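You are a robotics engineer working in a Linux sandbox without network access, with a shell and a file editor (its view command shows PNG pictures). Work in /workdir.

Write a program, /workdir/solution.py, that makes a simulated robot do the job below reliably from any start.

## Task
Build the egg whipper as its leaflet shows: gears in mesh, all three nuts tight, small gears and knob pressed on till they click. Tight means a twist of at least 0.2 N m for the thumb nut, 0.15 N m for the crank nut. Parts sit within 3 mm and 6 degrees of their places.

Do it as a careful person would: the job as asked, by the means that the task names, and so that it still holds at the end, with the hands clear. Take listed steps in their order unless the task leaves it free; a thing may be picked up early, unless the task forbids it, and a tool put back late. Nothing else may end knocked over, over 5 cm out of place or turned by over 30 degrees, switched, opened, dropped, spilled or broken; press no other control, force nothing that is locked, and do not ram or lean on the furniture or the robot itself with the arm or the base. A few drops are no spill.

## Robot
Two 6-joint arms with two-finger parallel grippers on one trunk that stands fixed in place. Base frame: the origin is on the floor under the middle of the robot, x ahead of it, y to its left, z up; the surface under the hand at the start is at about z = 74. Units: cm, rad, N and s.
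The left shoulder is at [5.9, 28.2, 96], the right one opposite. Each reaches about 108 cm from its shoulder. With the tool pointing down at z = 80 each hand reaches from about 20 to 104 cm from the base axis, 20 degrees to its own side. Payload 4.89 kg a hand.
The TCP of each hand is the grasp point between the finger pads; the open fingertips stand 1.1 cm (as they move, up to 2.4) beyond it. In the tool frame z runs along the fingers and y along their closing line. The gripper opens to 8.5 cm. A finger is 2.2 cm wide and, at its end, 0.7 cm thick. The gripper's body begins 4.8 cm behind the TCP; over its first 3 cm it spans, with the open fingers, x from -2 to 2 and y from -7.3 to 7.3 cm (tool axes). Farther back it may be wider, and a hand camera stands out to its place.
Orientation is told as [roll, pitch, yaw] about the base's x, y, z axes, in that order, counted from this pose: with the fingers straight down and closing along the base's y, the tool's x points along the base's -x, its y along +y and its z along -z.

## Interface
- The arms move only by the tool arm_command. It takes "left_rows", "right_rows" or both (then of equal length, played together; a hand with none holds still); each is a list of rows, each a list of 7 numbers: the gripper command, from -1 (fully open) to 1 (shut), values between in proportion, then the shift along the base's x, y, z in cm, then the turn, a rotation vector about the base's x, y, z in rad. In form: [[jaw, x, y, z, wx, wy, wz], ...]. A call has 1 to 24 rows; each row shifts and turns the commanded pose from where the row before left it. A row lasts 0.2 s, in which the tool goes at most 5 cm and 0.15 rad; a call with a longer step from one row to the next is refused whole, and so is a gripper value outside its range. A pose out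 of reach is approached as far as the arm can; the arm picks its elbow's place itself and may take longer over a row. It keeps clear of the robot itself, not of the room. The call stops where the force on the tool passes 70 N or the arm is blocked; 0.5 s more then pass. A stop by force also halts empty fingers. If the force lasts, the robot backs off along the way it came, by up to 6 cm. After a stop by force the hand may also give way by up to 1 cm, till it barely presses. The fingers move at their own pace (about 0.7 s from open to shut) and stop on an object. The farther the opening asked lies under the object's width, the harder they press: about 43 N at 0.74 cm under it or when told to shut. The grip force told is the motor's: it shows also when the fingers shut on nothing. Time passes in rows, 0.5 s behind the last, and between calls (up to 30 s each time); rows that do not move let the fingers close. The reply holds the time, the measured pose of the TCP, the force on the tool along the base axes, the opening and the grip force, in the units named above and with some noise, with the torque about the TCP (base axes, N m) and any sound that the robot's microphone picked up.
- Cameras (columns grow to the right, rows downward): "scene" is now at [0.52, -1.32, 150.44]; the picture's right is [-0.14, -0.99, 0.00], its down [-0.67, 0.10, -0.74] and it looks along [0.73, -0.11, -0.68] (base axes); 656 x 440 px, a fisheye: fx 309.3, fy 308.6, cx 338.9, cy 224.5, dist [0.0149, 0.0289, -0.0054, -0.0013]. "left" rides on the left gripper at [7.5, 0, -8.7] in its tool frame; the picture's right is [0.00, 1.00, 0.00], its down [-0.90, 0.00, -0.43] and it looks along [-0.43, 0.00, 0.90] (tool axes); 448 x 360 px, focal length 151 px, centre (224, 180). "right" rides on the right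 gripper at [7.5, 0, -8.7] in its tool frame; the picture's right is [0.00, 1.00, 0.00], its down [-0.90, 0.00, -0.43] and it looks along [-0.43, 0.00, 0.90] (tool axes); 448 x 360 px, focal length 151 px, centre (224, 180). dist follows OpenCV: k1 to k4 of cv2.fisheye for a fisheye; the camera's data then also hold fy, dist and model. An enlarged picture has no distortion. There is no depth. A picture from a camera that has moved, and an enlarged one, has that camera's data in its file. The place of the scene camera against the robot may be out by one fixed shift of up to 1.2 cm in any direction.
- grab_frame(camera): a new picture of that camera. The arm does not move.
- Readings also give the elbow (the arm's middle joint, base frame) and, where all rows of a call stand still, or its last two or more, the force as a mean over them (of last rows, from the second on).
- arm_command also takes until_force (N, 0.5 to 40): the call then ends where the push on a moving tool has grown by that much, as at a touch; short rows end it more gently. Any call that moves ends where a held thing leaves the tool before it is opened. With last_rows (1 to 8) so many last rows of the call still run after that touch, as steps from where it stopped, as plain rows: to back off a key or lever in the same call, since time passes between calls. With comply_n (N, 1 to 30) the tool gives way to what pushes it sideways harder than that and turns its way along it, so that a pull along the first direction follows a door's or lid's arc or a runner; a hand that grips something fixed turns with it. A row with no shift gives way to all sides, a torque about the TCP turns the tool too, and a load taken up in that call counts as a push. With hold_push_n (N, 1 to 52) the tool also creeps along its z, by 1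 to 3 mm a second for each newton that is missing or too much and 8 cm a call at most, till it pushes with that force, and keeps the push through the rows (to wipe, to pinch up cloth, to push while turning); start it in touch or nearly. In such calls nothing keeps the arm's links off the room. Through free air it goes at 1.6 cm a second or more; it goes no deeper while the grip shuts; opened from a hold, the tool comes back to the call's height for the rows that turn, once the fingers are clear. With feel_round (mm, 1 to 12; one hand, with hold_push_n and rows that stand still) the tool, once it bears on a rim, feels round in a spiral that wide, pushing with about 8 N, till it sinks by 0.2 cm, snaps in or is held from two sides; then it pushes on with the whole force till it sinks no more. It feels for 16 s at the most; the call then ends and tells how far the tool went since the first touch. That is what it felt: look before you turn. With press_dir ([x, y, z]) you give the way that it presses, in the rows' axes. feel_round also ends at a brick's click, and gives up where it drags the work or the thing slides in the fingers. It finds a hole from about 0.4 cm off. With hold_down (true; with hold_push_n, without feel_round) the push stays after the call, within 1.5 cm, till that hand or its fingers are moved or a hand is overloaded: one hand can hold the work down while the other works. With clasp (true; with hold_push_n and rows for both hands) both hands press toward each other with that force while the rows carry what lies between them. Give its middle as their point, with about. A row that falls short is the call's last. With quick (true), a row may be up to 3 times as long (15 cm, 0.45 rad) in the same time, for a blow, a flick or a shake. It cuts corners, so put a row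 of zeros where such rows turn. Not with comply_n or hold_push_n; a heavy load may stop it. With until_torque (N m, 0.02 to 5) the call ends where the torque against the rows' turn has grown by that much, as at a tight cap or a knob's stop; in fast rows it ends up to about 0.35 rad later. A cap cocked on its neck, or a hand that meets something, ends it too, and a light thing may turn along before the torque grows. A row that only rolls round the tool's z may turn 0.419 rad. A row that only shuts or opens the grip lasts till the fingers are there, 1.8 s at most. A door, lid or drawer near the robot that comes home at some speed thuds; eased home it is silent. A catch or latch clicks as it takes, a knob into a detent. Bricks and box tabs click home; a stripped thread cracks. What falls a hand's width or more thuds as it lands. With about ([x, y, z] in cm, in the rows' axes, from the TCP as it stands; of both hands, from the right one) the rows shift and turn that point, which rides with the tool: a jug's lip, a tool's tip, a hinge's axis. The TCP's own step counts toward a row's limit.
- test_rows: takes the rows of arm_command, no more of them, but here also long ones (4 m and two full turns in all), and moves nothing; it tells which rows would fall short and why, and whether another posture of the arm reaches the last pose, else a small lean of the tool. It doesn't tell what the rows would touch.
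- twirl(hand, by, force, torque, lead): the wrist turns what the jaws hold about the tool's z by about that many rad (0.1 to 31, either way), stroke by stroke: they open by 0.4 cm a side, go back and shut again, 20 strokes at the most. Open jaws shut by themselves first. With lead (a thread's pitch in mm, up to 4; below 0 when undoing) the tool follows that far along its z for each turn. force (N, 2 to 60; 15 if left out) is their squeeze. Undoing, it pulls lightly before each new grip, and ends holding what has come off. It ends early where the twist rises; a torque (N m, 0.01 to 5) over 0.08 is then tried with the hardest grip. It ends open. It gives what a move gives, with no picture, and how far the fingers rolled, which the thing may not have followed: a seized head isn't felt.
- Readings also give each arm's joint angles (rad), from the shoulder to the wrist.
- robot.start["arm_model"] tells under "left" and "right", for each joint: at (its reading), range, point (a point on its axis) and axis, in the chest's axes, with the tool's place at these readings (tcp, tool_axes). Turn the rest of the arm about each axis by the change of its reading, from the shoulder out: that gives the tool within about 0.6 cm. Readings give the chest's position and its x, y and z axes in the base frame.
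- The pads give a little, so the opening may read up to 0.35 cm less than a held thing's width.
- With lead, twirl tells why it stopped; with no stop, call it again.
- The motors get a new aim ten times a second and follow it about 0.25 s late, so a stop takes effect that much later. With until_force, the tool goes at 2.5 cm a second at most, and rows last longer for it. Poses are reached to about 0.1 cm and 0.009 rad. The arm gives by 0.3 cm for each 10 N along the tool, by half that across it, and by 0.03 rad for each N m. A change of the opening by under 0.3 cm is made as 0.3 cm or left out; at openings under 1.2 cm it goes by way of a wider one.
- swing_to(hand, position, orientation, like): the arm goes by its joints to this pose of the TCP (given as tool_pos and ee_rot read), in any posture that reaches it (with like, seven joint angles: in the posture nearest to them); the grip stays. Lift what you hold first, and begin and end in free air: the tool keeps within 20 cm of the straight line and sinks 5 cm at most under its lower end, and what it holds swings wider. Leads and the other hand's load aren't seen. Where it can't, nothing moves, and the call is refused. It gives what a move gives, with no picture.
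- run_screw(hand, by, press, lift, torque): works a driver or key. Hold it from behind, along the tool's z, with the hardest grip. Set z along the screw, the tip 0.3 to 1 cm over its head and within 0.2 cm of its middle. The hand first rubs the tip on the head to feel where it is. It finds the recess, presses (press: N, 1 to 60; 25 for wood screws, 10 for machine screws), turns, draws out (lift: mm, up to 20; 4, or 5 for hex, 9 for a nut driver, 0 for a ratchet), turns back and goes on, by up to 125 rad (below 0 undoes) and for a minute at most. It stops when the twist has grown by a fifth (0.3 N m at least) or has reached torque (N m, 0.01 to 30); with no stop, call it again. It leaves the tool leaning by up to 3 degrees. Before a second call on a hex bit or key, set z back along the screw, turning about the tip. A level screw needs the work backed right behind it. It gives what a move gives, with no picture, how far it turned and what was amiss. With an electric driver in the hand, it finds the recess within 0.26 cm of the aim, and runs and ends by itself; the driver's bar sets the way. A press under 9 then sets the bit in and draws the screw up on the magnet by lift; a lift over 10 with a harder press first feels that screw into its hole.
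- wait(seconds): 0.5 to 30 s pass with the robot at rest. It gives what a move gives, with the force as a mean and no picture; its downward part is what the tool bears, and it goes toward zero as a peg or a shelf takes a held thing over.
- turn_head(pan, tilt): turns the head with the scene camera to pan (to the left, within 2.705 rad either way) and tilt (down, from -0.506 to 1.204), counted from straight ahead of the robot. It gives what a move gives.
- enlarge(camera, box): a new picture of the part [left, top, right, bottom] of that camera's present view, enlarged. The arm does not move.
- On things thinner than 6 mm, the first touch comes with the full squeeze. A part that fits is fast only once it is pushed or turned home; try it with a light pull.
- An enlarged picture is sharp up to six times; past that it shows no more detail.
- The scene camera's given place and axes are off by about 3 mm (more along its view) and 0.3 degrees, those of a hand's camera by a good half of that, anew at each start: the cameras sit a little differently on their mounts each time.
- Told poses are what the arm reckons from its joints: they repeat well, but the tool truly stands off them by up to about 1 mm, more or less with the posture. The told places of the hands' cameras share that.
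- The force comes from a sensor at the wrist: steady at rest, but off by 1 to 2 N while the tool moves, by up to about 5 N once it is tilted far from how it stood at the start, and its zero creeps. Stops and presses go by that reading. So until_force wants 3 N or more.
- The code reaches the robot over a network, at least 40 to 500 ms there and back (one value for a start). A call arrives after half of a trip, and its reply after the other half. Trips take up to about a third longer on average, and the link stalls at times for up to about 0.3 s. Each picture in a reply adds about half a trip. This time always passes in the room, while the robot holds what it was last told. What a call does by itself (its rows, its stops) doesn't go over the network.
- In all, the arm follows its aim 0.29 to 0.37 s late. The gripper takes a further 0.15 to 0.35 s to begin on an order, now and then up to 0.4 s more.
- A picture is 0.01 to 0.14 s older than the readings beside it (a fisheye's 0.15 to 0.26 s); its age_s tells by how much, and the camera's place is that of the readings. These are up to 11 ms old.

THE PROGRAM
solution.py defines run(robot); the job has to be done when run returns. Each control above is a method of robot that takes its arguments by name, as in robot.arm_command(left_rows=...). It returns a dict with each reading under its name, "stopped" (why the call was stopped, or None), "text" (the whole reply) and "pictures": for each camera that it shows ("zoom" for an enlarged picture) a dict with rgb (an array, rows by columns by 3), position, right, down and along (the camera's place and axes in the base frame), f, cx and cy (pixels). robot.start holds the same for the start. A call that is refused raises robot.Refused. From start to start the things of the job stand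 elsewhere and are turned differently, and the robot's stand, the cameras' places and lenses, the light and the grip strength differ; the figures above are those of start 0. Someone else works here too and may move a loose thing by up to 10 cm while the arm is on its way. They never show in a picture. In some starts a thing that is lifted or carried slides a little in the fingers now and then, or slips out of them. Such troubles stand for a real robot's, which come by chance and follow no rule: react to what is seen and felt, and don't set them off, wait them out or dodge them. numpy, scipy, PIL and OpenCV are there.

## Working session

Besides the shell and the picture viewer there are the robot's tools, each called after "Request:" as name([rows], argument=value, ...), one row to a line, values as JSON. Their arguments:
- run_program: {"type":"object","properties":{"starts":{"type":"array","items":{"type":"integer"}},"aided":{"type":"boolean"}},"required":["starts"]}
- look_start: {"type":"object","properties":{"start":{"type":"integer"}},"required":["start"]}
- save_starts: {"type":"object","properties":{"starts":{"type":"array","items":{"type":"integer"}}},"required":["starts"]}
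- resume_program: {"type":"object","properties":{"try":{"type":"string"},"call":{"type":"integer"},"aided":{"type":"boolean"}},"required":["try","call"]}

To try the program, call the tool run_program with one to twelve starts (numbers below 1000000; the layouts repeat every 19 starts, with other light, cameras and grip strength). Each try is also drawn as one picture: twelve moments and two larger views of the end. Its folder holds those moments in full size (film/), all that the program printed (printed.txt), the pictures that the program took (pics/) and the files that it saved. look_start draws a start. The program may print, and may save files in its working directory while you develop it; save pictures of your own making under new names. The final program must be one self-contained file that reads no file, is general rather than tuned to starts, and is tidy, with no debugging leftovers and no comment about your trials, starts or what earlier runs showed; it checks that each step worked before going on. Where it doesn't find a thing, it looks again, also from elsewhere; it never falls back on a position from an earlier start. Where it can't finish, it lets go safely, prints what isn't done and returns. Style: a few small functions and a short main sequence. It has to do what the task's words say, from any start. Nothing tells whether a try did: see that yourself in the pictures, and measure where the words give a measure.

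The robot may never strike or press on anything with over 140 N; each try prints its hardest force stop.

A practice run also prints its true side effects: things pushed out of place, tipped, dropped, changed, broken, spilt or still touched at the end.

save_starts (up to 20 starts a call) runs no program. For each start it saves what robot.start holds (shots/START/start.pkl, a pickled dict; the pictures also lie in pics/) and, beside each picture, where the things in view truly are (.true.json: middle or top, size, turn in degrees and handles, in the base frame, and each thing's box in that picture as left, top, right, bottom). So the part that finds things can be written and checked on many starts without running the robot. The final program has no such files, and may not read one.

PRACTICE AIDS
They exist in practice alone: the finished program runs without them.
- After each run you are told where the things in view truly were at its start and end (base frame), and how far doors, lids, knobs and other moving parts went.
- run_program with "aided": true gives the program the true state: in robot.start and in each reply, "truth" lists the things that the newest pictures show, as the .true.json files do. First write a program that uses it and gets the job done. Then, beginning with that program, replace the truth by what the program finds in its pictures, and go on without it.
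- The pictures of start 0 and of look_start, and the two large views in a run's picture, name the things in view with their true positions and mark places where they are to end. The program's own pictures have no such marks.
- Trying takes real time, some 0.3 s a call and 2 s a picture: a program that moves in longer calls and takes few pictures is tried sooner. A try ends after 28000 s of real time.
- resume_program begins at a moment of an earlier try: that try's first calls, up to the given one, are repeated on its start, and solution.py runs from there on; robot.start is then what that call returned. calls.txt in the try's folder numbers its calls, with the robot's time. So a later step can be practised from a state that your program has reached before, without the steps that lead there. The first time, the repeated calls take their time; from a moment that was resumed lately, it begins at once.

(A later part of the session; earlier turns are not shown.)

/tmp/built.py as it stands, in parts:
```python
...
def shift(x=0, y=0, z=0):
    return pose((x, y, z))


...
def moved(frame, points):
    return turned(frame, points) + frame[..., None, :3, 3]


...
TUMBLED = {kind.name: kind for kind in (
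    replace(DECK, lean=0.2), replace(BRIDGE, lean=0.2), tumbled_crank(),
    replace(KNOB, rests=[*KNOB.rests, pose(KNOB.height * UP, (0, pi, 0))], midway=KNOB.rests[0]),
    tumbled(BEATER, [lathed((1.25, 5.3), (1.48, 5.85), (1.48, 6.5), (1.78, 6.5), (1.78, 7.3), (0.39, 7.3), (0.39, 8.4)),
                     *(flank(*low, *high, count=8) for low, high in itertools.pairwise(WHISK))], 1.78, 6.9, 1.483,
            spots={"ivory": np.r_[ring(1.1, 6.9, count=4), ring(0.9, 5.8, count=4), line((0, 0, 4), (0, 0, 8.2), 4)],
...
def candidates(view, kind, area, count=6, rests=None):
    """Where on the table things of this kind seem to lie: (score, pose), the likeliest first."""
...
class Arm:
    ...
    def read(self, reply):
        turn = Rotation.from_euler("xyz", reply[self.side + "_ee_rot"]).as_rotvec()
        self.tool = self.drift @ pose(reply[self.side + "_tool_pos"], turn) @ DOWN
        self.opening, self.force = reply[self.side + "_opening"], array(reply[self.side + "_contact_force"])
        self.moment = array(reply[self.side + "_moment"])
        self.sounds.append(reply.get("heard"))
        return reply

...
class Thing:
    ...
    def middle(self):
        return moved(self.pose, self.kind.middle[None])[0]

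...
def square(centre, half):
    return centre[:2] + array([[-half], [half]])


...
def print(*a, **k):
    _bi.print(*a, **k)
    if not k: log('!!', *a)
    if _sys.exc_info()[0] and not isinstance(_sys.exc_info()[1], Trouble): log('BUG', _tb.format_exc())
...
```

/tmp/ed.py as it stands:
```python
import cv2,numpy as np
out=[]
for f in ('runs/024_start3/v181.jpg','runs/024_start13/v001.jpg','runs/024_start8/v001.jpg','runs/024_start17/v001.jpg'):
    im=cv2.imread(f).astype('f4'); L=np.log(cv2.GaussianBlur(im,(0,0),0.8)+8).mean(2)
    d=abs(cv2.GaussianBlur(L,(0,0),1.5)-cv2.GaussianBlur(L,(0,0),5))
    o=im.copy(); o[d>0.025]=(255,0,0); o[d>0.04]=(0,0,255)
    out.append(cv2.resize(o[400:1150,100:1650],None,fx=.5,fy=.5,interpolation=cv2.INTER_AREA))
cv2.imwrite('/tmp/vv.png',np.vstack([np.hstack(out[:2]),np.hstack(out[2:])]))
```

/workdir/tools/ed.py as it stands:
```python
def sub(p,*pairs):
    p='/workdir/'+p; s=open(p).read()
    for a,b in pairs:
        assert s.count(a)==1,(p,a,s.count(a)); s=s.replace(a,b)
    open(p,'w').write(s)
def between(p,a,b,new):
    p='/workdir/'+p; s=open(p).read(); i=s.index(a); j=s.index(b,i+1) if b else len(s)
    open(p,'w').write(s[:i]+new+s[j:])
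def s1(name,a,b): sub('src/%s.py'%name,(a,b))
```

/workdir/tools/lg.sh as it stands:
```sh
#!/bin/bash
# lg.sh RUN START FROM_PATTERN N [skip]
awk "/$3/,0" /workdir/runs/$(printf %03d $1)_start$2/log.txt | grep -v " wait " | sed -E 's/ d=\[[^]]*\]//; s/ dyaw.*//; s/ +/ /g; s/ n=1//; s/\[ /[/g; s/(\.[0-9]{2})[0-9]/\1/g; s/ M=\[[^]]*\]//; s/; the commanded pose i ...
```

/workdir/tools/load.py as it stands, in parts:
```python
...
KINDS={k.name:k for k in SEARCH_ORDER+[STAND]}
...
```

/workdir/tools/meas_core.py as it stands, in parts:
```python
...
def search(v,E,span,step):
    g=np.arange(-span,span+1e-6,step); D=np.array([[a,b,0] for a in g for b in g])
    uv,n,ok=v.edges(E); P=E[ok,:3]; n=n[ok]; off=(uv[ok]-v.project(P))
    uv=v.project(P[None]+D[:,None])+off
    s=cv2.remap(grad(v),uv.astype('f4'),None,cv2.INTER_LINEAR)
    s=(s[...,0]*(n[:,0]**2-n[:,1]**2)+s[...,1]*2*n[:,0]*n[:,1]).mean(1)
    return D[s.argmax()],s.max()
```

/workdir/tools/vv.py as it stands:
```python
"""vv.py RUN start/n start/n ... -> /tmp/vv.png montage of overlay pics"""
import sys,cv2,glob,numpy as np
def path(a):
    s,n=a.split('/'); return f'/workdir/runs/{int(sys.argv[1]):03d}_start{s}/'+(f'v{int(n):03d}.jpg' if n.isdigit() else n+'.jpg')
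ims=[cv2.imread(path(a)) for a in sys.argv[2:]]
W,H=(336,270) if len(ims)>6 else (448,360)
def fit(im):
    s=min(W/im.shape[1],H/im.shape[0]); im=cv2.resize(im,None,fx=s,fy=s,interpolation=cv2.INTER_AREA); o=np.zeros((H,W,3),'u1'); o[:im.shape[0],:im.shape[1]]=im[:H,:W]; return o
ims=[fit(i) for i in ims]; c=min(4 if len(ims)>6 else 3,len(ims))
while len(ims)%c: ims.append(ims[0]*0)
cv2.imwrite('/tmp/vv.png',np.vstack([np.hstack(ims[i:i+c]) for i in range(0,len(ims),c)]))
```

```bash
cd /workdir && python3 tools/vv.py 45 146/149 146/153 146/166 146/176; tools/lg.sh 45 146 "does not go in" 30 | cut -c1-100 | grep -E "pick|set down|==|left|crank 0\.[6-9]" | head; echo; tools/lg.sh 45 142 "-- step 6" 400 | grep -B7 -A7 '!!' | cut -c1-125 | head -60
```

```text
 v206 crank 0.64 at [35.89 52.99 109.22] tilt=[0.02 0.00]
 v207 crank 0.70 at [35.83 52.94 109.31] tilt=[0.03 0.05]
 v208 crank 0.64 at [35.64 52.97 109.45] tilt=[0.13 0.00]
 v210 crank 0.63 at [42.67 30.56 75.73] tilt=[0.00 0.00]
 v211 crank 0.63 at [42.62 30.55 75.80] tilt=[0.01 0.01]
 v212 crank 0.63 at [42.49 30.54 75.83] tilt=[0.09 0.01 ]
 #409 r1964 arm_c {'until_force': 5.0} z=76.65 F=[-0.2 -0.2 2.7] open=2.01 stopped in row 10 (left h
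 set down at [42.56 30.43 74. ] axis [0. 0. 1.]
 v214 crank 0.93 at [48.49 30.40 74.01] tilt=[-0. -0.]
 v215 crank 0.73 at [48.46 30.40 75.19] tilt=[-0.22 -0.00]

 v077 large gear 0.76 at [75.31 -4.47 74.04] tilt=[-0.00 0.00]
 v078 large gear 0.76 at [75.31 -4.47 74.05] tilt=[-0.00 0.00]
 v079 large gear 0.75 at [75.35 -4.48 74.43] tilt=[-0.05 0.01]
 held open=1.56
 v080 deck 0.98 at [60.27 -4.18 83.2 ] tilt=[0. -0.]
 v081 deck 1.00 at [60.26 -4.18 83.20] tilt=[0. -0.]
 v082 small gear 0.95 at [58.40 -1.92 84.54] tilt=[0. -0.]
!! Trouble: the large gear is not in the fingers.
 #185 r529 arm_c {'until_force': 5.0} z=84.29 F=[-0.1 0.5 1.6] open=0.55 stopped in row 9 (right hand): FORCE 
 #186 r531 arm_c {'until_force': 5.0} z=84.29 F=[0.1 0.3 1.7] open=0.55 stopped in row 3 (right hand): FORCE 
-- step 6 large gear call 188
 v083 large gear 0.78 at [75.16 -4.42 74.04] tilt=[-0. 0.00]
 v084 large gear n=2 0.74 at [75.18 -4.42 74.05 ] tilt=[-0.00 0.00]
 v085 large gear 0.76 at [75.17 -4.43 74.06] tilt=[-0.00 0.00]
 v086 large gear 0.72 at [75.20 -4.43 74.04 ] tilt=[-0.00 0.00]
--
-- step 12 crank call 351
 v163 crank 0.93 at [78.84 5.95 74.00] tilt=[-0. -0.]
 pick left crank [78.84 5.95 74.00] tilt 0
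 #356 r1583 arm_c {'until_force': 12} z=80.69 F=[-0.2 -0.6 0.1] open=3.31 
 v164 crank n=2 0.93 at [78.84 5.95 74.01] tilt=[-0. -0.]
 v165 crank 0.96 at [78.86 5.97 74.01] tilt=[0.00 0.00]
 #362 r1591 arm_c {} z=79.42 F=[-0.3 -0.2 -0.7] open=0.00 stopped in row 5 (left hand): the held thing left the tool
!! Trouble: the left arm stopped: stopped in row 5 (left hand): the held thing left the tool
-- step 12 crank call 366
 v166 crank 0.91 at [78.97 6.35 73.98] tilt=[-0. -0.]
 v167 crank 0.76 at [79.00 6.35 75.20] tilt=[-0.19 -0.10]
 v168 crank n=2 0.90 at [78.97 6.34 73.96] tilt=[-0.00 -0.00]
 v169 crank 0.91 at [78.97 6.35 73.96] tilt=[-0.00 -0.00]
 v170 crank 0.92 at [78.95 6.33 73.97] tilt=[-0.00 -0.00]
 v171 crank n=2 0.40 at [79.00 6.36 75.10] tilt=[-0.19 -0.10]
--
 #452 r2232 arm_c {'until_force': 12} z=81.72 F=[0.3 0.2 1.1] open=4.03 
 v202 knob n=2 0.81 at [88.13 19.66 75.16] tilt=[0.95 -0.29]
 v203 knob 0.87 at [88.11 19.68 75.21] tilt=[0.95 -0.28]
 held open=2.57
 v204 knob 0.79 at [88.12 19.70 78.19] tilt=[0.95 -0.28]
 v205 knob 0.94 at [88.19 19.7 78.19] tilt=[0.95 -0.29]
 #461 r2252 arm_c {'until_force': 12} z=78.81 F=[0.6 0.3 2.3] open=0.00 stopped in row 2 (left hand): the held thing left the
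!! Trouble: the left hand was stopped on its way down.
-- step 14 knob call 465
 v206 knob 0.87 at [40.77 16.53 75.15] tilt=[-0.94 -0.33]
 v207 knob 0.49 at [38.06 15.51 75.14] tilt=[0.94 0.33]
 v208 knob 0.33 at [39.89 16.20 74.00] tilt=[-0. 0.]
 v209 knob 0.89 at [40.78 16.53 75.15] tilt=[-0.94 -0.33]
 v210 knob 0.57 at [38.05 15.47 75.14] tilt=[0.93 0.34 ]
 v211 knob 0.52 at [38.02 15.68 75.15] tilt=[0.94 0.31]
--
 v293 strainer 0.94 at [62.81 -7.77 90.54] tilt=[0.00 0.00]
 v294 strainer 0.94 at [62.94 -7.75 90.55] tilt=[0.00 0.00]
 lined [0.04 0.01] [-0.86 3.12 -0.30]
 #587 r2500 arm_c {'until_force': 6.0} z=91.46 F=[0. -0.4 1. ] open=5.33 stopped in row 6 (right hand): FORCE 
 left [0.05 0.01 0.56 ] True
 v295 strainer 1.00 at [62.86 -7.75 88.57] tilt=[0.00 0.00]
== s16 done: call 590 t=1347.3 real=2505
!! The egg whipper is built.
END cpu 81 real 2510
```

View /tmp/vv.png

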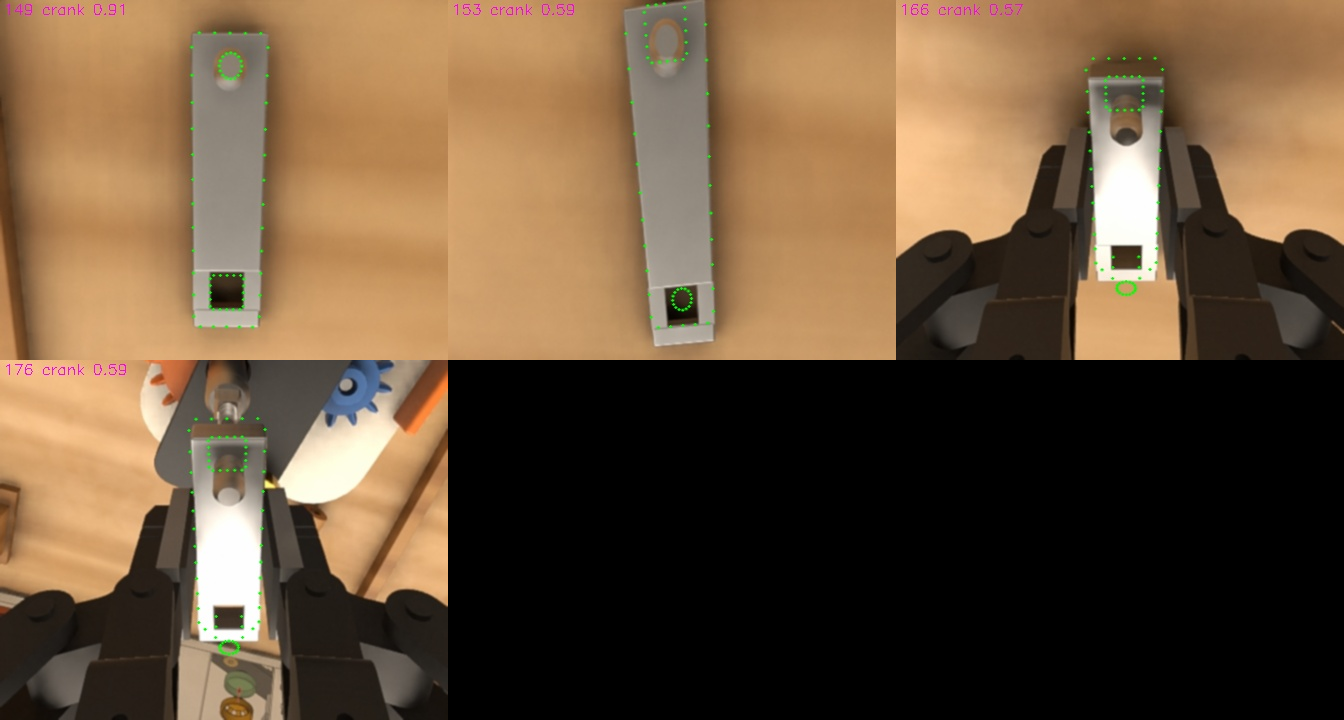

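```bash
cd /workdir && cat > /tmp/e5.py <<'EOF'
exec(open('/workdir/tools/ed.py').read())
s1('55_finding','''    for rest in shift(z=level) @ kind.rests:
        for rank, (score, frame) in enumerate(candidates(wide, kind, square(near, reach + 1), 3, [rest])):
''','''    for rest in shift(z=level) @ kind.rests:
        area = square(near, reach + 1 + norm(moved(rest, kind.middle[None])[0, :2]))
        for rank, (score, frame) in enumerate(candidates(wide, kind, area, 3, [rest])):
''')
s1('55_finding','if norm(place.middle - thing.middle) > 4:','if norm(place.middle - thing.middle) > 2.5:')
EOF
python3 /tmp/e5.py; cat > /tmp/t.py <<'EOF'
exec(open('/workdir/tools/load.py').read())
for k in [x for x in KINDS.values() if x.grip]+list(TUMBLED.values()): print(k.name,[round(norm(moved(r,k.middle[None])[0,:2]),1) for r in k.rests],end='; ')
F=sorted(glob.glob('/workdir/runs/045_start146/pics/*_zoom.png'))
EOF
python3 /tmp/t.py | sed 's/np.float64//g'; echo; cat tools/inject.py; cat tools/slips.py | head -30; tools/lg.sh 45 143 "-- step 2" 900 | grep -E '!!|pick|set down|^-- step|overview' | cut -c1-90 | grep -B2 -A6 '!!' | head -50
```

```text
beater [(0.0), (0.0)]; deck [(1.3)]; bridge [(1.9)]; large gear [(0.0)]; small gear [(0.0)]; funnel [(0.0), (0.0)]; bowl [(0.0)]; strainer [(0.0)]; crank [(2.9)]; thumb nut [(0.0)]; sleeve [(0.0)]; crank nut [(0.0)]; knob [(0.0), (0.0)]; deck [(1.3)]; bridge [(1.9)]; crank [(2.9), (0.2), (0.2), (0.2)]; knob [(0.0), (0.0), (0.0)]; beater [(0.0), (0.0), (0.6)]; small gear [(0.0), (0.0), (0.0)]; large gear [(0.0), (4.2)]; sleeve [(0.0), (0.0)]; thumb nut [(0.0), (0.0), (0.0)]; crank nut [(0.0), (0.0), (0.0)]; funnel [(0.0), (0.0), (0.0), (0.0), (0.0)]; strainer [(0.0), (0.0), (0.0)]; 
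# practice only: open the fingers at a random point of the carry
_P = {'small gear': .55, 'large gear': .5, 'beater': .3, 'thumb nut': .5, 'crank': .5, 'crank nut': .6, 'knob': .5, 'strainer': .5, 'funnel': .3, 'sleeve': .3, 'bridge': .25}
_INJ = dict(n=0, dice=None, seen=set())
_insert, _travel, _inspect = insert, Bench.travel, inspect
def _truth(b, kind, near):
    T = [t for t in b.robot.truth if t['name'] == _TRUE.get(kind.name, kind.name)]
    T.sort(key=lambda t: norm(array(t['centre'][:2]) - near[:2]))
    return [(t['centre'], t.get('tilt')) for t in T[:1]]
def inspect(b, arm, thing, tool):
    v = _inspect(b, arm, thing, tool)
    if thing.kind.name in b.dropped: log('  INSPECT', thing.kind.name, v is not None, thing.pose[:3, 3], 'tilt %.0f' % np.degrees(np.arccos(thing.pose[2, 2].clip(-1, 1))), 'TRUE', _truth(b, thing.kind, thing.middle))
    return v
def insert(b, arm, step, host):
    d = _INJ['dice'] = _INJ['dice'] or np.random.default_rng(int(abs(b.things[0].pose[0, 3]) * 1e4))
    _INJ['n'] = int(d.choice([1, 2], p=[.75, .25])) if id(step) not in _INJ['seen'] and d.random() < _P.get(step.kind.name, 0) else 0
    _INJ['seen'].add(id(step)); _insert(b, arm, step, host)
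def _trav(b, arm, goal, wary=0.0):
    if arm.load and _INJ['n']:
        _INJ['n'] -= 1
        if not _INJ['n']:
            b.park(b.other(arm)); poses = b.route(arm, goal); k = int(_INJ['dice'].integers(len(poses)))
            if k > 1: arm.follow(poses[:k - 1])
            arm.jaw = 1 - 2 * min(arm.load.kind.grip.width + 1, 8.5) / 8.5
            arm.follow(poses[max(k - 1, 0):k + 2]); log('DROP', 0, arm.load.kind.name, 'at', arm.aim[:3, 3], 'call', b.robot.n); arm.open_to(0)
            raise Trouble('dropped on purpose')
    _travel(b, arm, goal, wary)
Bench.travel = _trav
def persist(bench, action, *details):
    n0, t0 = bench.robot.n, bench.robot.t
    for attempt in range(10):
        if bench.robot.n - n0 > 400: break
        try:
            if attempt: free_hands(bench)
            action(bench, *details)
            if attempt: log('RECOVERED', 0, 'x in %.0f s' % (bench.robot.t - t0))
            return True
        except (Trouble, bench.robot.Refused) as trouble:
            log(f"!! Trouble: {trouble}.")
    log('FAILED'); return False
import re,glob,sys
for f in sorted(sum((glob.glob(f'/workdir/runs/{int(r):03d}_*/full.txt') for r in sys.argv[1:]),[])):
    calls=re.split(r'^#(?=\d+ )',open(f).read(),flags=re.M)[1:]; log=open(f.replace('full','log')).read()
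    ev=[int(m) for m in re.findall(r'#(\d+) .*left the tool',log)]
    print(f.split('/')[-2],'picks',log.count('  pick '),'not-in-fingers',len(re.findall('not in the fingers|has left the fingers',log)),'slips',ev)
    for e in ev:
        i=[k for k,c in enumerate(calls) if c.startswith('%d '%e)][0]; side='left' if '(left hand)' in calls[i] else 'right'
        out=[]
        for c in calls[max(0,i-7):i+1]:
            m=re.search(r'time: ([\d.]+)',c)
            if m: out.append('t%s z%.0f o%s'%(m[1],eval(re.search(side+r'_tool_pos: (.*)',c)[1])[2],re.search(side+r'_opening: (.*)',c)[1]))
        print('    ',re.findall(r'pick \w+ ([a-z ]+)',log[:log.index('#%d '%e)])[-1],' | '.join(out))
-- step 2 beater call 73
 pick right beater [90.00 -34.24 73.90] tilt 0
!! Trouble: the right arm stopped: stopped in row 8 (right hand): the held thing left the 
-- step 2 beater call 89
 v069 overview
 pick right beater [90.99 -28.96 75.23] tilt 0
 set down at [51.84 -29.97 75.20] axis [-0.69 0.71 0.08]
 v115 overview
 pick right beater [51.80 -29.90 75.22] tilt 32
--
-- step 11 thumb nut call 425
 pick left thumb nut [93.73 29.05 73.98] tilt 0
!! Trouble: the left arm stopped: stopped in row 7 (left hand): the held thing left the to
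-- step 11 thumb nut call 441
 v305 overview
 pick left thumb nut [87.46 25.92 75.56] tilt 49
 set down at [79.54 38.77 75.36 ] axis [0.49 0.86 0. ]
 v332 overview
 pick left thumb nut [79.16 39.10 75.45] tilt 49
--
-- step 15 funnel call 696
 pick right funnel [44.08 -37.95 73.98] tilt 0
!! Trouble: the right arm stopped: stopped in row 5 (right hand): the held thing left the 
-- step 15 funnel call 712
 pick right funnel [44.20 -37.27 73.98] tilt 0
-- step 16 strainer call 735
 pick right strainer [84.49 -50.46 73.97] tilt 0
!! The egg whipper is built.
```

```bash
cd /workdir && cat > /tmp/t.py <<'EOF'
import re,glob,pickle,numpy as np
for d in sorted(glob.glob('/workdir/runs/03[458]_start*')+glob.glob('/workdir/runs/04[35]_start*')):
    log=open(d+'/log.txt').read(); calls=re.split(r'^#(?=\d+ )',open(d+'/full.txt').read(),flags=re.M)[1:]
    base=[p for n,p,m in pickle.load(open(d+'/state_cal.pkl','rb'))['things'] if n=='base'][0][:2,3]
    for m in re.finditer(r'#(\d+) .*\((left|right) hand\): the held thing left the tool',log):
        c=[c for c in calls if c.startswith(m[1]+' ')][0]; p=np.array(eval(re.search(m[2]+r'_tool_pos: (.*)',c)[1]))
        pk=list(re.finditer(r'pick \w+ ([a-z ]+) \[(.*?)\]',log[:m.start()]))[-1]; q=np.array([float(x) for x in pk[2].split()])
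        print(d.split('start')[-1],pk[1].strip(),'from pick %.0f'%np.linalg.norm(p[:2]-q[:2]),'to base %.0f'%np.linalg.norm(p[:2]-base),'z %.0f'%(p[2]-74),end=' | ')
EOF
python3 /tmp/t.py
```

```text
91 small gear from pick 16 to base 9 z 17 | 95 small gear from pick 26 to base 10 z 18 | 95 small gear from pick 0 to base 31 z 7 | 97 thumb nut from pick 13 to base 49 z 15 | 98 large gear from pick 6 to base 12 z 20 | 105 small gear from pick 25 to base 7 z 18 | 107 crank from pick 3 to base 23 z 14 | 114 large gear from pick 10 to base 12 z 22 | 115 thumb nut from pick 0 to base 27 z 15 | 115 crank nut from pick 12 to base 21 z 17 | 117 small gear from pick 18 to base 8 z 22 | 117 small gear from pick 10 to base 24 z 16 | 132 thumb nut from pick 0 to base 18 z 6 | 132 knob from pick 15 to base 43 z 14 | 137 small gear from pick 61 to base 3 z 16 | 142 crank from pick 2 to base 19 z 5 | 142 knob from pick 45 to base 27 z 5 | 143 beater from pick 17 to base 21 z 20 | 143 thumb nut from pick 16 to base 30 z 15 | 143 funnel from pick 0 to base 38 z 10 | 147 knob from pick 43 to base 33 z 12 | 
```

```bash
cd /workdir; ls; cat tools/build.sh; wc -l src/*.py
```

```text
cache
pics
runs
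shots
solution.py
src
start0
tools
#!/bin/bash
# usage: build.sh [dev main file]; concatenates src/*.py (+ optional dev tail) into solution.py
cd /workdir
first=1; : > /tmp/built.py
for f in src/[0-9]*.py "$@"; do [ $first = 1 ] || printf '\n\n' >> /tmp/built.py; first=0; cat $f >> /tmp/built.py; done
python3 -m py_compile /tmp/built.py && cp /tmp/built.py solution.py && wc -l solution.py
   29 src/00_head.py
  130 src/10_geometry.py
  247 src/20_parts.py
  325 src/30_vision.py
  180 src/40_arm.py
  151 src/50_bench.py
  270 src/55_finding.py
  253 src/60_hands.py
  300 src/70_steps.py
 1885 total
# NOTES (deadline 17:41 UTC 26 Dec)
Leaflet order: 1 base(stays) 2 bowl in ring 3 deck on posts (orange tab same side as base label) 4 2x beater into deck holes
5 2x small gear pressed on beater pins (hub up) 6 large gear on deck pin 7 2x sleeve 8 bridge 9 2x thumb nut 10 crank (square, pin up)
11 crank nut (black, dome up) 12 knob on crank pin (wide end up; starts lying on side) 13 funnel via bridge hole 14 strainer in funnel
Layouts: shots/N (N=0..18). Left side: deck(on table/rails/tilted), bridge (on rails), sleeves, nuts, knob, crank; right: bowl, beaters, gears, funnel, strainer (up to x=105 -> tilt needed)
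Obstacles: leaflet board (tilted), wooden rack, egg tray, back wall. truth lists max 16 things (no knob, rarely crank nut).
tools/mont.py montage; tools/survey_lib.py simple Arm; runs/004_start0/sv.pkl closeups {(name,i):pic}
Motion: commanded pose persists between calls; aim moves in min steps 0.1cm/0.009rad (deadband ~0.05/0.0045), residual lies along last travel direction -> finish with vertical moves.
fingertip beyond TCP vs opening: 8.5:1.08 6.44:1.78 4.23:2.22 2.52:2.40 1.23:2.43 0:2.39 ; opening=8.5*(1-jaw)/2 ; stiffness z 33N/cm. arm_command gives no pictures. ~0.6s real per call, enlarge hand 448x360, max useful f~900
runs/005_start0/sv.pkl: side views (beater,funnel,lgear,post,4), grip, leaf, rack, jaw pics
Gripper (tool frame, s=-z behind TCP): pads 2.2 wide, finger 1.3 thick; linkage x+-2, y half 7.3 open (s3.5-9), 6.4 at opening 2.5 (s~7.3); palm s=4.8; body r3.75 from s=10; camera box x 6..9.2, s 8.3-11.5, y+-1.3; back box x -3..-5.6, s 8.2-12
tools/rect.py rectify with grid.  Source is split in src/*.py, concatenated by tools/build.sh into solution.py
## measured geometry (cm). W frame: x along posts, label/tab at -y
base: slab 10.5x7.2 (half) r3 top z1.2; ring ro6.02 ri~5.55 z~1.85; posts x=+-8.2 shoulder r.8 z9.2, post r.4 top z14.4 r.3 (thread from 13.2); label half 3x.6 y-7.8 z.66
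deck: half 9.7x6.6 r3, thick~.5; post holes r.455; beater holes (+-2.1,-2) r1.54; funnel hole (3.5,3) r.85; pin (-3.55,3.41) h1.6 r.5 top r.32; tab half 3x.27 y-6.13 h2.0
bridge: half 9.7x2.87 r1.2 centre y1.865 thick .8 (on rails z1.4); post holes r.5; shaft hole r.925; funnel hole r.85
sleeve r.9 (top .85) hole .455 h2.7; nut r1.4(top1.35) hole .42 h1.5; cnut 12-gon r1.25 h1.6 top r.8 (cyl to 1.1)
sgear body r1.62 z1.0, hub r.87 z1.6, hole .42, 12 teeth tip 2.38; lgear body r3.03 z1.6, hub r1.1 z2.2, 20 teeth tip 3.78 (teeth at 0 deg = square face normal), shaft r.8 to z7 (top r.68), square half .45 to 7.9, thread r.3 to 9.07 (top r.22)
crank: square hole half .49 at origin, bar x -1..6.45 half w .98 thick 1, pin x5.55 r.4 top z2.45 r.27. leaflet crank direction ~195deg in W
knob: r1.15 z0..1.6, r1.3 at 2.4, 1.15 at 3.1, top 3.35; hole at z=0 end. beater: collar r1.78 z6.5-7.3, boss r1.48, pin r.39 top 8.5, whisk r1.25 (in rack +0.8)
funnel rim r2.71/2.45 z5.5-6.6, stem r.7 to z4.2 (in rack +2.8); strainer rim r2.71/2.45 h1.8; bowl rim r6.25-6.32 z7.55
leaflet 42x30 board, top edge z~100.5, 14.5 behind foot; wall ~20 behind leaflet foot; rack top 20.3x5 z81.3 holes -5.85(r1.68),0(r1.68),+6.3(r1.02), feet 8.2x1.6 at +-9.15; eggs r2.2 top~81
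```

```bash
cd /workdir; cat tools/inject.py; cat tools/dev.py
```

```text
# practice only: open the fingers at a random point of the carry
_P = {'small gear': .55, 'large gear': .5, 'beater': .3, 'thumb nut': .5, 'crank': .5, 'crank nut': .6, 'knob': .5, 'strainer': .5, 'funnel': .3, 'sleeve': .3, 'bridge': .25}
_INJ = dict(n=0, dice=None, seen=set())
_insert, _travel, _inspect = insert, Bench.travel, inspect
def _truth(b, kind, near):
    T = [t for t in b.robot.truth if t['name'] == _TRUE.get(kind.name, kind.name)]
    T.sort(key=lambda t: norm(array(t['centre'][:2]) - near[:2]))
    return [(t['centre'], t.get('tilt')) for t in T[:1]]
def inspect(b, arm, thing, tool):
    v = _inspect(b, arm, thing, tool)
    if thing.kind.name in b.dropped: log('  INSPECT', thing.kind.name, v is not None, thing.pose[:3, 3], 'tilt %.0f' % np.degrees(np.arccos(thing.pose[2, 2].clip(-1, 1))), 'TRUE', _truth(b, thing.kind, thing.middle))
    return v
def insert(b, arm, step, host):
    d = _INJ['dice'] = _INJ['dice'] or np.random.default_rng(int(abs(b.things[0].pose[0, 3]) * 1e4))
    _INJ['n'] = int(d.choice([1, 2], p=[.75, .25])) if id(step) not in _INJ['seen'] and d.random() < _P.get(step.kind.name, 0) else 0
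    _INJ['seen'].add(id(step)); _insert(b, arm, step, host)
def _trav(b, arm, goal, wary=0.0):
    if arm.load and _INJ['n']:
        _INJ['n'] -= 1
        if not _INJ['n']:
            b.park(b.other(arm)); poses = b.route(arm, goal); k = int(_INJ['dice'].integers(len(poses)))
            if k > 1: arm.follow(poses[:k - 1])
            arm.jaw = 1 - 2 * min(arm.load.kind.grip.width + 1, 8.5) / 8.5
            arm.follow(poses[max(k - 1, 0):k + 2]); log('DROP', 0, arm.load.kind.name, 'at', arm.aim[:3, 3], 'call', b.robot.n); arm.open_to(0)
            raise Trouble('dropped on purpose')
    _travel(b, arm, goal, wary)
Bench.travel = _trav
def persist(bench, action, *details):
    n0, t0 = bench.robot.n, bench.robot.t
    for attempt in range(10):
        if bench.robot.n - n0 > 400: break
        try:
            if attempt: free_hands(bench)
            action(bench, *details)
            if attempt: log('RECOVERED', 0, 'x in %.0f s' % (bench.robot.t - t0))
            return True
        except (Trouble, bench.robot.Refused) as trouble:
            log(f"!! Trouble: {trouble}.")
    log('FAILED'); return False
# ======== development harness (not part of the final program)
import pickle as _pk, time as _tm, os as _os, sys as _sys
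np.set_printoptions(precision=3, suppress=True, linewidth=170)
class _Robot:
    def __init__(s, r): s._r, s.n, s.start, s.Refused, s.truth, s.t = r, 0, r.start, r.Refused, [], 0
    def __getattr__(s, name):
        f = getattr(s._r, name)
        def call(**k):
            out = f(**k); s.n += 1; s.t = out.get('time') or getattr(s, 't', 0); s.truth = out.get('truth') or getattr(s, 'truth', [])
            print('#%d' % (s.n + _BASECALL[0]), name, out['text'], file=_FULL, flush=True)
            side = 'left' if 'left_rows' in k or k.get('hand') == 'left' else 'right'
            opts = {a: b for a, b in k.items() if not a.endswith('_rows')}
            first = out['text'].split('\n')
            sound = [(a, b if len(str(b)) < 300 else '') for a, b in out.items() if not a.startswith(('left', 'right', 'chest', 'head', 'time', 'text', 'stopped', 'pictures', 'truth'))]
            if name in ('arm_command', 'twirl', 'wait') and ((opts and opts != {'until_force': 5.0}) or out['stopped'] or sound or name != 'arm_command'):
                log('  #%d r%.0f %s %s z=%.2f F=%s M=%s open=%.2f %s %s' % (s.n + _BASECALL[0], _tm.time() - _T0, name[:5], opts, out[side + '_tool_pos'][2], np.round(out[side + '_contact_force'], 1), np.round(out[side + '_moment'], 2), out[side + '_opening'], (out['stopped'] or '').replace('the force on the tool changed by as much as was asked; the commanded pose now lies on the row', 'FORCE').split("'s line")[0][:260], sound or ''))
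            s.last = out
            return out
        return call
_LOG = open('log.txt', 'w'); _FULL = open('full.txt', 'w')
def log(*a): print(*a, file=_LOG, flush=True)
_N = [0]
def _draw(views, kind, frame, edges, tag, bodies=[]):
    for v in views[-1:]:
        im = v.rgb.clip(0, 255).astype('u1').copy(); uv, n, ok = v.outline(placed(frame, visible(v, edges, frame, bodies + [(kind.blocks, frame)])))
        for a in uv[ok]: cv2.circle(im, tuple(int(x) for x in a * 16), 14, (0, 255, 0), -1, cv2.LINE_AA, 4)
        cv2.putText(im, tag, (3, 14), 0, .5, (255, 0, 255), 1); cv2.imwrite('v%03d.jpg' % _N[0], im[..., ::-1])
_refine = refine
def refine(views, kind, frame, spread, bodies, search=None, axes=shift(), above=-1.0):
    F, sup = _refine(views, kind, frame, spread, bodies, search, axes, above); _N[0] += 1; edges = kind.edges[kind.edges[:, 2] > above]
    log('  v%03d fit %s n=%d sup=%.2f at %s d=%s tilt=%s dyaw=%.3f' % (_N[0], kind.name, len(views), sup, F[:3, 3], (F - frame)[:3, 3] @ axes[:3, :3], F[:2, 2], turn_of(F @ inv(frame))[2]))
    _draw(views, kind, F, kind.edges if edges is None else edges, '%d %s %.2f' % (_N[0], kind.name, sup), bodies)
    if _KEEP: _pk.dump(([(v.rgb.clip(0,255).astype('u1'), v.eye, v.axes, v.focal, v.centre, v.tool, v.gripper) for v in views], kind.name, frame, spread, bodies, F), open('f%03d.pkl' % _N[0], 'wb'))
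    return F, sup
_KEEP = True
_KINDS = {k.name: k for k in SEARCH_ORDER + [STAND]}
def save_state(b, name):
    st = dict(things=[(t.kind.name, t.pose, t.mounted) for t in b.things], area=b.area, head=b.head_mount, call=b.robot.n + _BASECALL[0],
              arms=[(a.mount, a.jaw, (a.aim, a.drift), b.things.index(a.load) if a.load else None, a.hold) for a in b.arms])
    _pk.dump(st, open('state_%s.pkl' % name, 'wb')); log('== %s done: call %d t=%s real=%.0f' % (name, st['call'], b.robot.t, _tm.time() - _T0))
_BASECALL = [0]; _T0 = _tm.time()
def load_state(b, path):
    st = _pk.load(open(path, 'rb')); b.things = [Thing(_KINDS[n], p, m) for n, p, m in st['things']]; b.area = st['area']; b.head_mount = st['head']; _BASECALL[0] = st['call']
    for a, (m, j, aim, l, h) in zip(b.arms, st['arms']): a.mount, a.jaw, (a.aim, a.drift), a.load, a.hold = m, j, aim, None if l is None else b.things[l], h

_TRUE = {'base': 'whipper base', 'bowl': 'whipper bowl', 'deck': 'gear deck', 'bridge': 'bridge plate', 'sleeve': 'spacer sleeve', 'crank': 'crank arm', 'strainer': 'yolk strainer', 'knob': 'crank knob'}
def _base(b): return [t for t in b.things if t.kind is BASE][0]
def tru(b, word):
    for t in b.robot.truth:
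        w = moved(inv(_base(b).pose), array([t['centre']]))[0]
        if t['name'] == _TRUE.get(word, word) and norm(w[:2]) < 13: log('   TRUE', t['name'], 'W', w, 'yaw', t['yaw'], 'tilt', t.get('tilt'), t.get('foot_top_z'))
def snap(b, name, point=None, half=40):
    """scene camera close-up"""
    p = b.robot.grab_frame(camera='scene')['pictures']['scene'] if not hasattr(b, '_cam') else b._cam; b._cam = p
    q = array([p['right'], p['down'], p['along']]) @ ((_base(b).pose[:3, 3] + 10 * UP if point is None else point) - p['position'])
    r = np.hypot(*q[:2]); u = array([p['cx'], p['cy']]) + p['f'] * np.arctan2(r, q[2]) * q[:2] / r
    z = b.robot.enlarge(camera='scene', box=[int(x) for x in (*(u - half), *(u + half))])['pictures']['zoom']
    cv2.imwrite(name + '.jpg', z['rgb'][..., ::-1])
import traceback as _tb, builtins as _bi
cv2.setNumThreads(1)
def print(*a, **k):
    _bi.print(*a, **k)
    if not k: log('!!', *a)
    if _sys.exc_info()[0] and not isinstance(_sys.exc_info()[1], Trouble): log('BUG', _tb.format_exc())
_ALL_STEPS = list(STEPS); _RESUME = None; _STOP = 99
_mount, _take_stock, _run, _pick, _lower_into, _line_up, _set_down, _overview = mount, take_stock, run, pick, lower_into, line_up, set_down, overview
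def mount(b, step):
    i = [s is step for s in _ALL_STEPS].index(True)
    if i >= _STOP: raise SystemExit
    log('-- step', i, step.kind.name, 'call', b.robot.n + _BASECALL[0])
    _mount(b, step); tru(b, step.kind.name)
    if step.kind is THUMB_NUT: tru(b, 'base'); tru(b, 'bridge')
    save_state(b, 's%02d' % i)
def take_stock(b):
    if _RESUME:
        load_state(b, _RESUME); b.first_view = _first_view(_os.path.dirname(_RESUME))
        if _LATER:
            _BASECALL[0] = _LATER[0]; b.dropped |= set(_LATER[1])
            for a in b.arms: a.drift = shift(); a.read(b.robot.start); a.aim = a.tool
        return
    _take_stock(b); log('stock', ' '.join('%s(%.0f,%.0f)' % (t.kind.name, *t.pose[:2, 3]) for t in b.things), 'head', b.head_mount[:2, 3]); save_state(b, 'cal')
def pick(b, arm, thing, tool, v):
    log('  pick', arm.side, thing.kind.name, thing.pose[:3, 3], 'tilt %.0f' % np.degrees(np.arccos(-tool[2, 2]))); _pick(b, arm, thing, tool, v); log('  held open=%.2f' % arm.opening)
def lower_into(arm, seat, step):
    log('  lined', (arm.load.pose - seat)[:2, 3], turn_of(arm.load.pose @ inv(seat)) * 1000); ok = _lower_into(arm, seat, step)
    log('  left', (arm.tool @ arm.hold - seat)[:3, 3], ok); return ok
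def set_down(b, arm, places):
    t = arm.load; _set_down(b, arm, places); log('  set down at', t.pose[:3, 3], 'axis', t.pose[:3, 2])
def overview(b):
    v = _overview(b); _N[0] += 1; cv2.imwrite('v%03d.jpg' % _N[0], v.rgb.clip(0, 255).astype('u1')[..., ::-1]); log('  v%03d overview' % _N[0]); return v
def run(robot):
    try: _run(_Robot(robot))
    except SystemExit: pass
    except Exception: log(_tb.format_exc()); _bi.print(_tb.format_exc()[-400:])
    log('END cpu %.0f real %.0f' % (_tm.process_time(), _tm.time() - _T0))
_LATER = None
def _first_view(d):
    import glob, json
    P = [dict(json.load(open(f.replace('.png', '.json'))), rgb=cv2.imread(f)[..., ::-1]) for f in sorted(glob.glob(d + '/pics/*_zoom.png'))[:6]]
    for p in P: p.setdefault('f', p.get('fx'))
    return View(mosaic(P)).thumbnail()
def resume(run, state, call=None, dropped=(), stop=99):
    """state: 'cal' or 'sNN'"""
    global _RESUME, STEPS, _LATER, _STOP
    _LATER = call and (call, dropped); _STOP = stop
    _RESUME = '/workdir/runs/%s/state_%s.pkl' % (run, state); STEPS = _ALL_STEPS[0 if state == 'cal' else int(state[1:]) + 1:]
```

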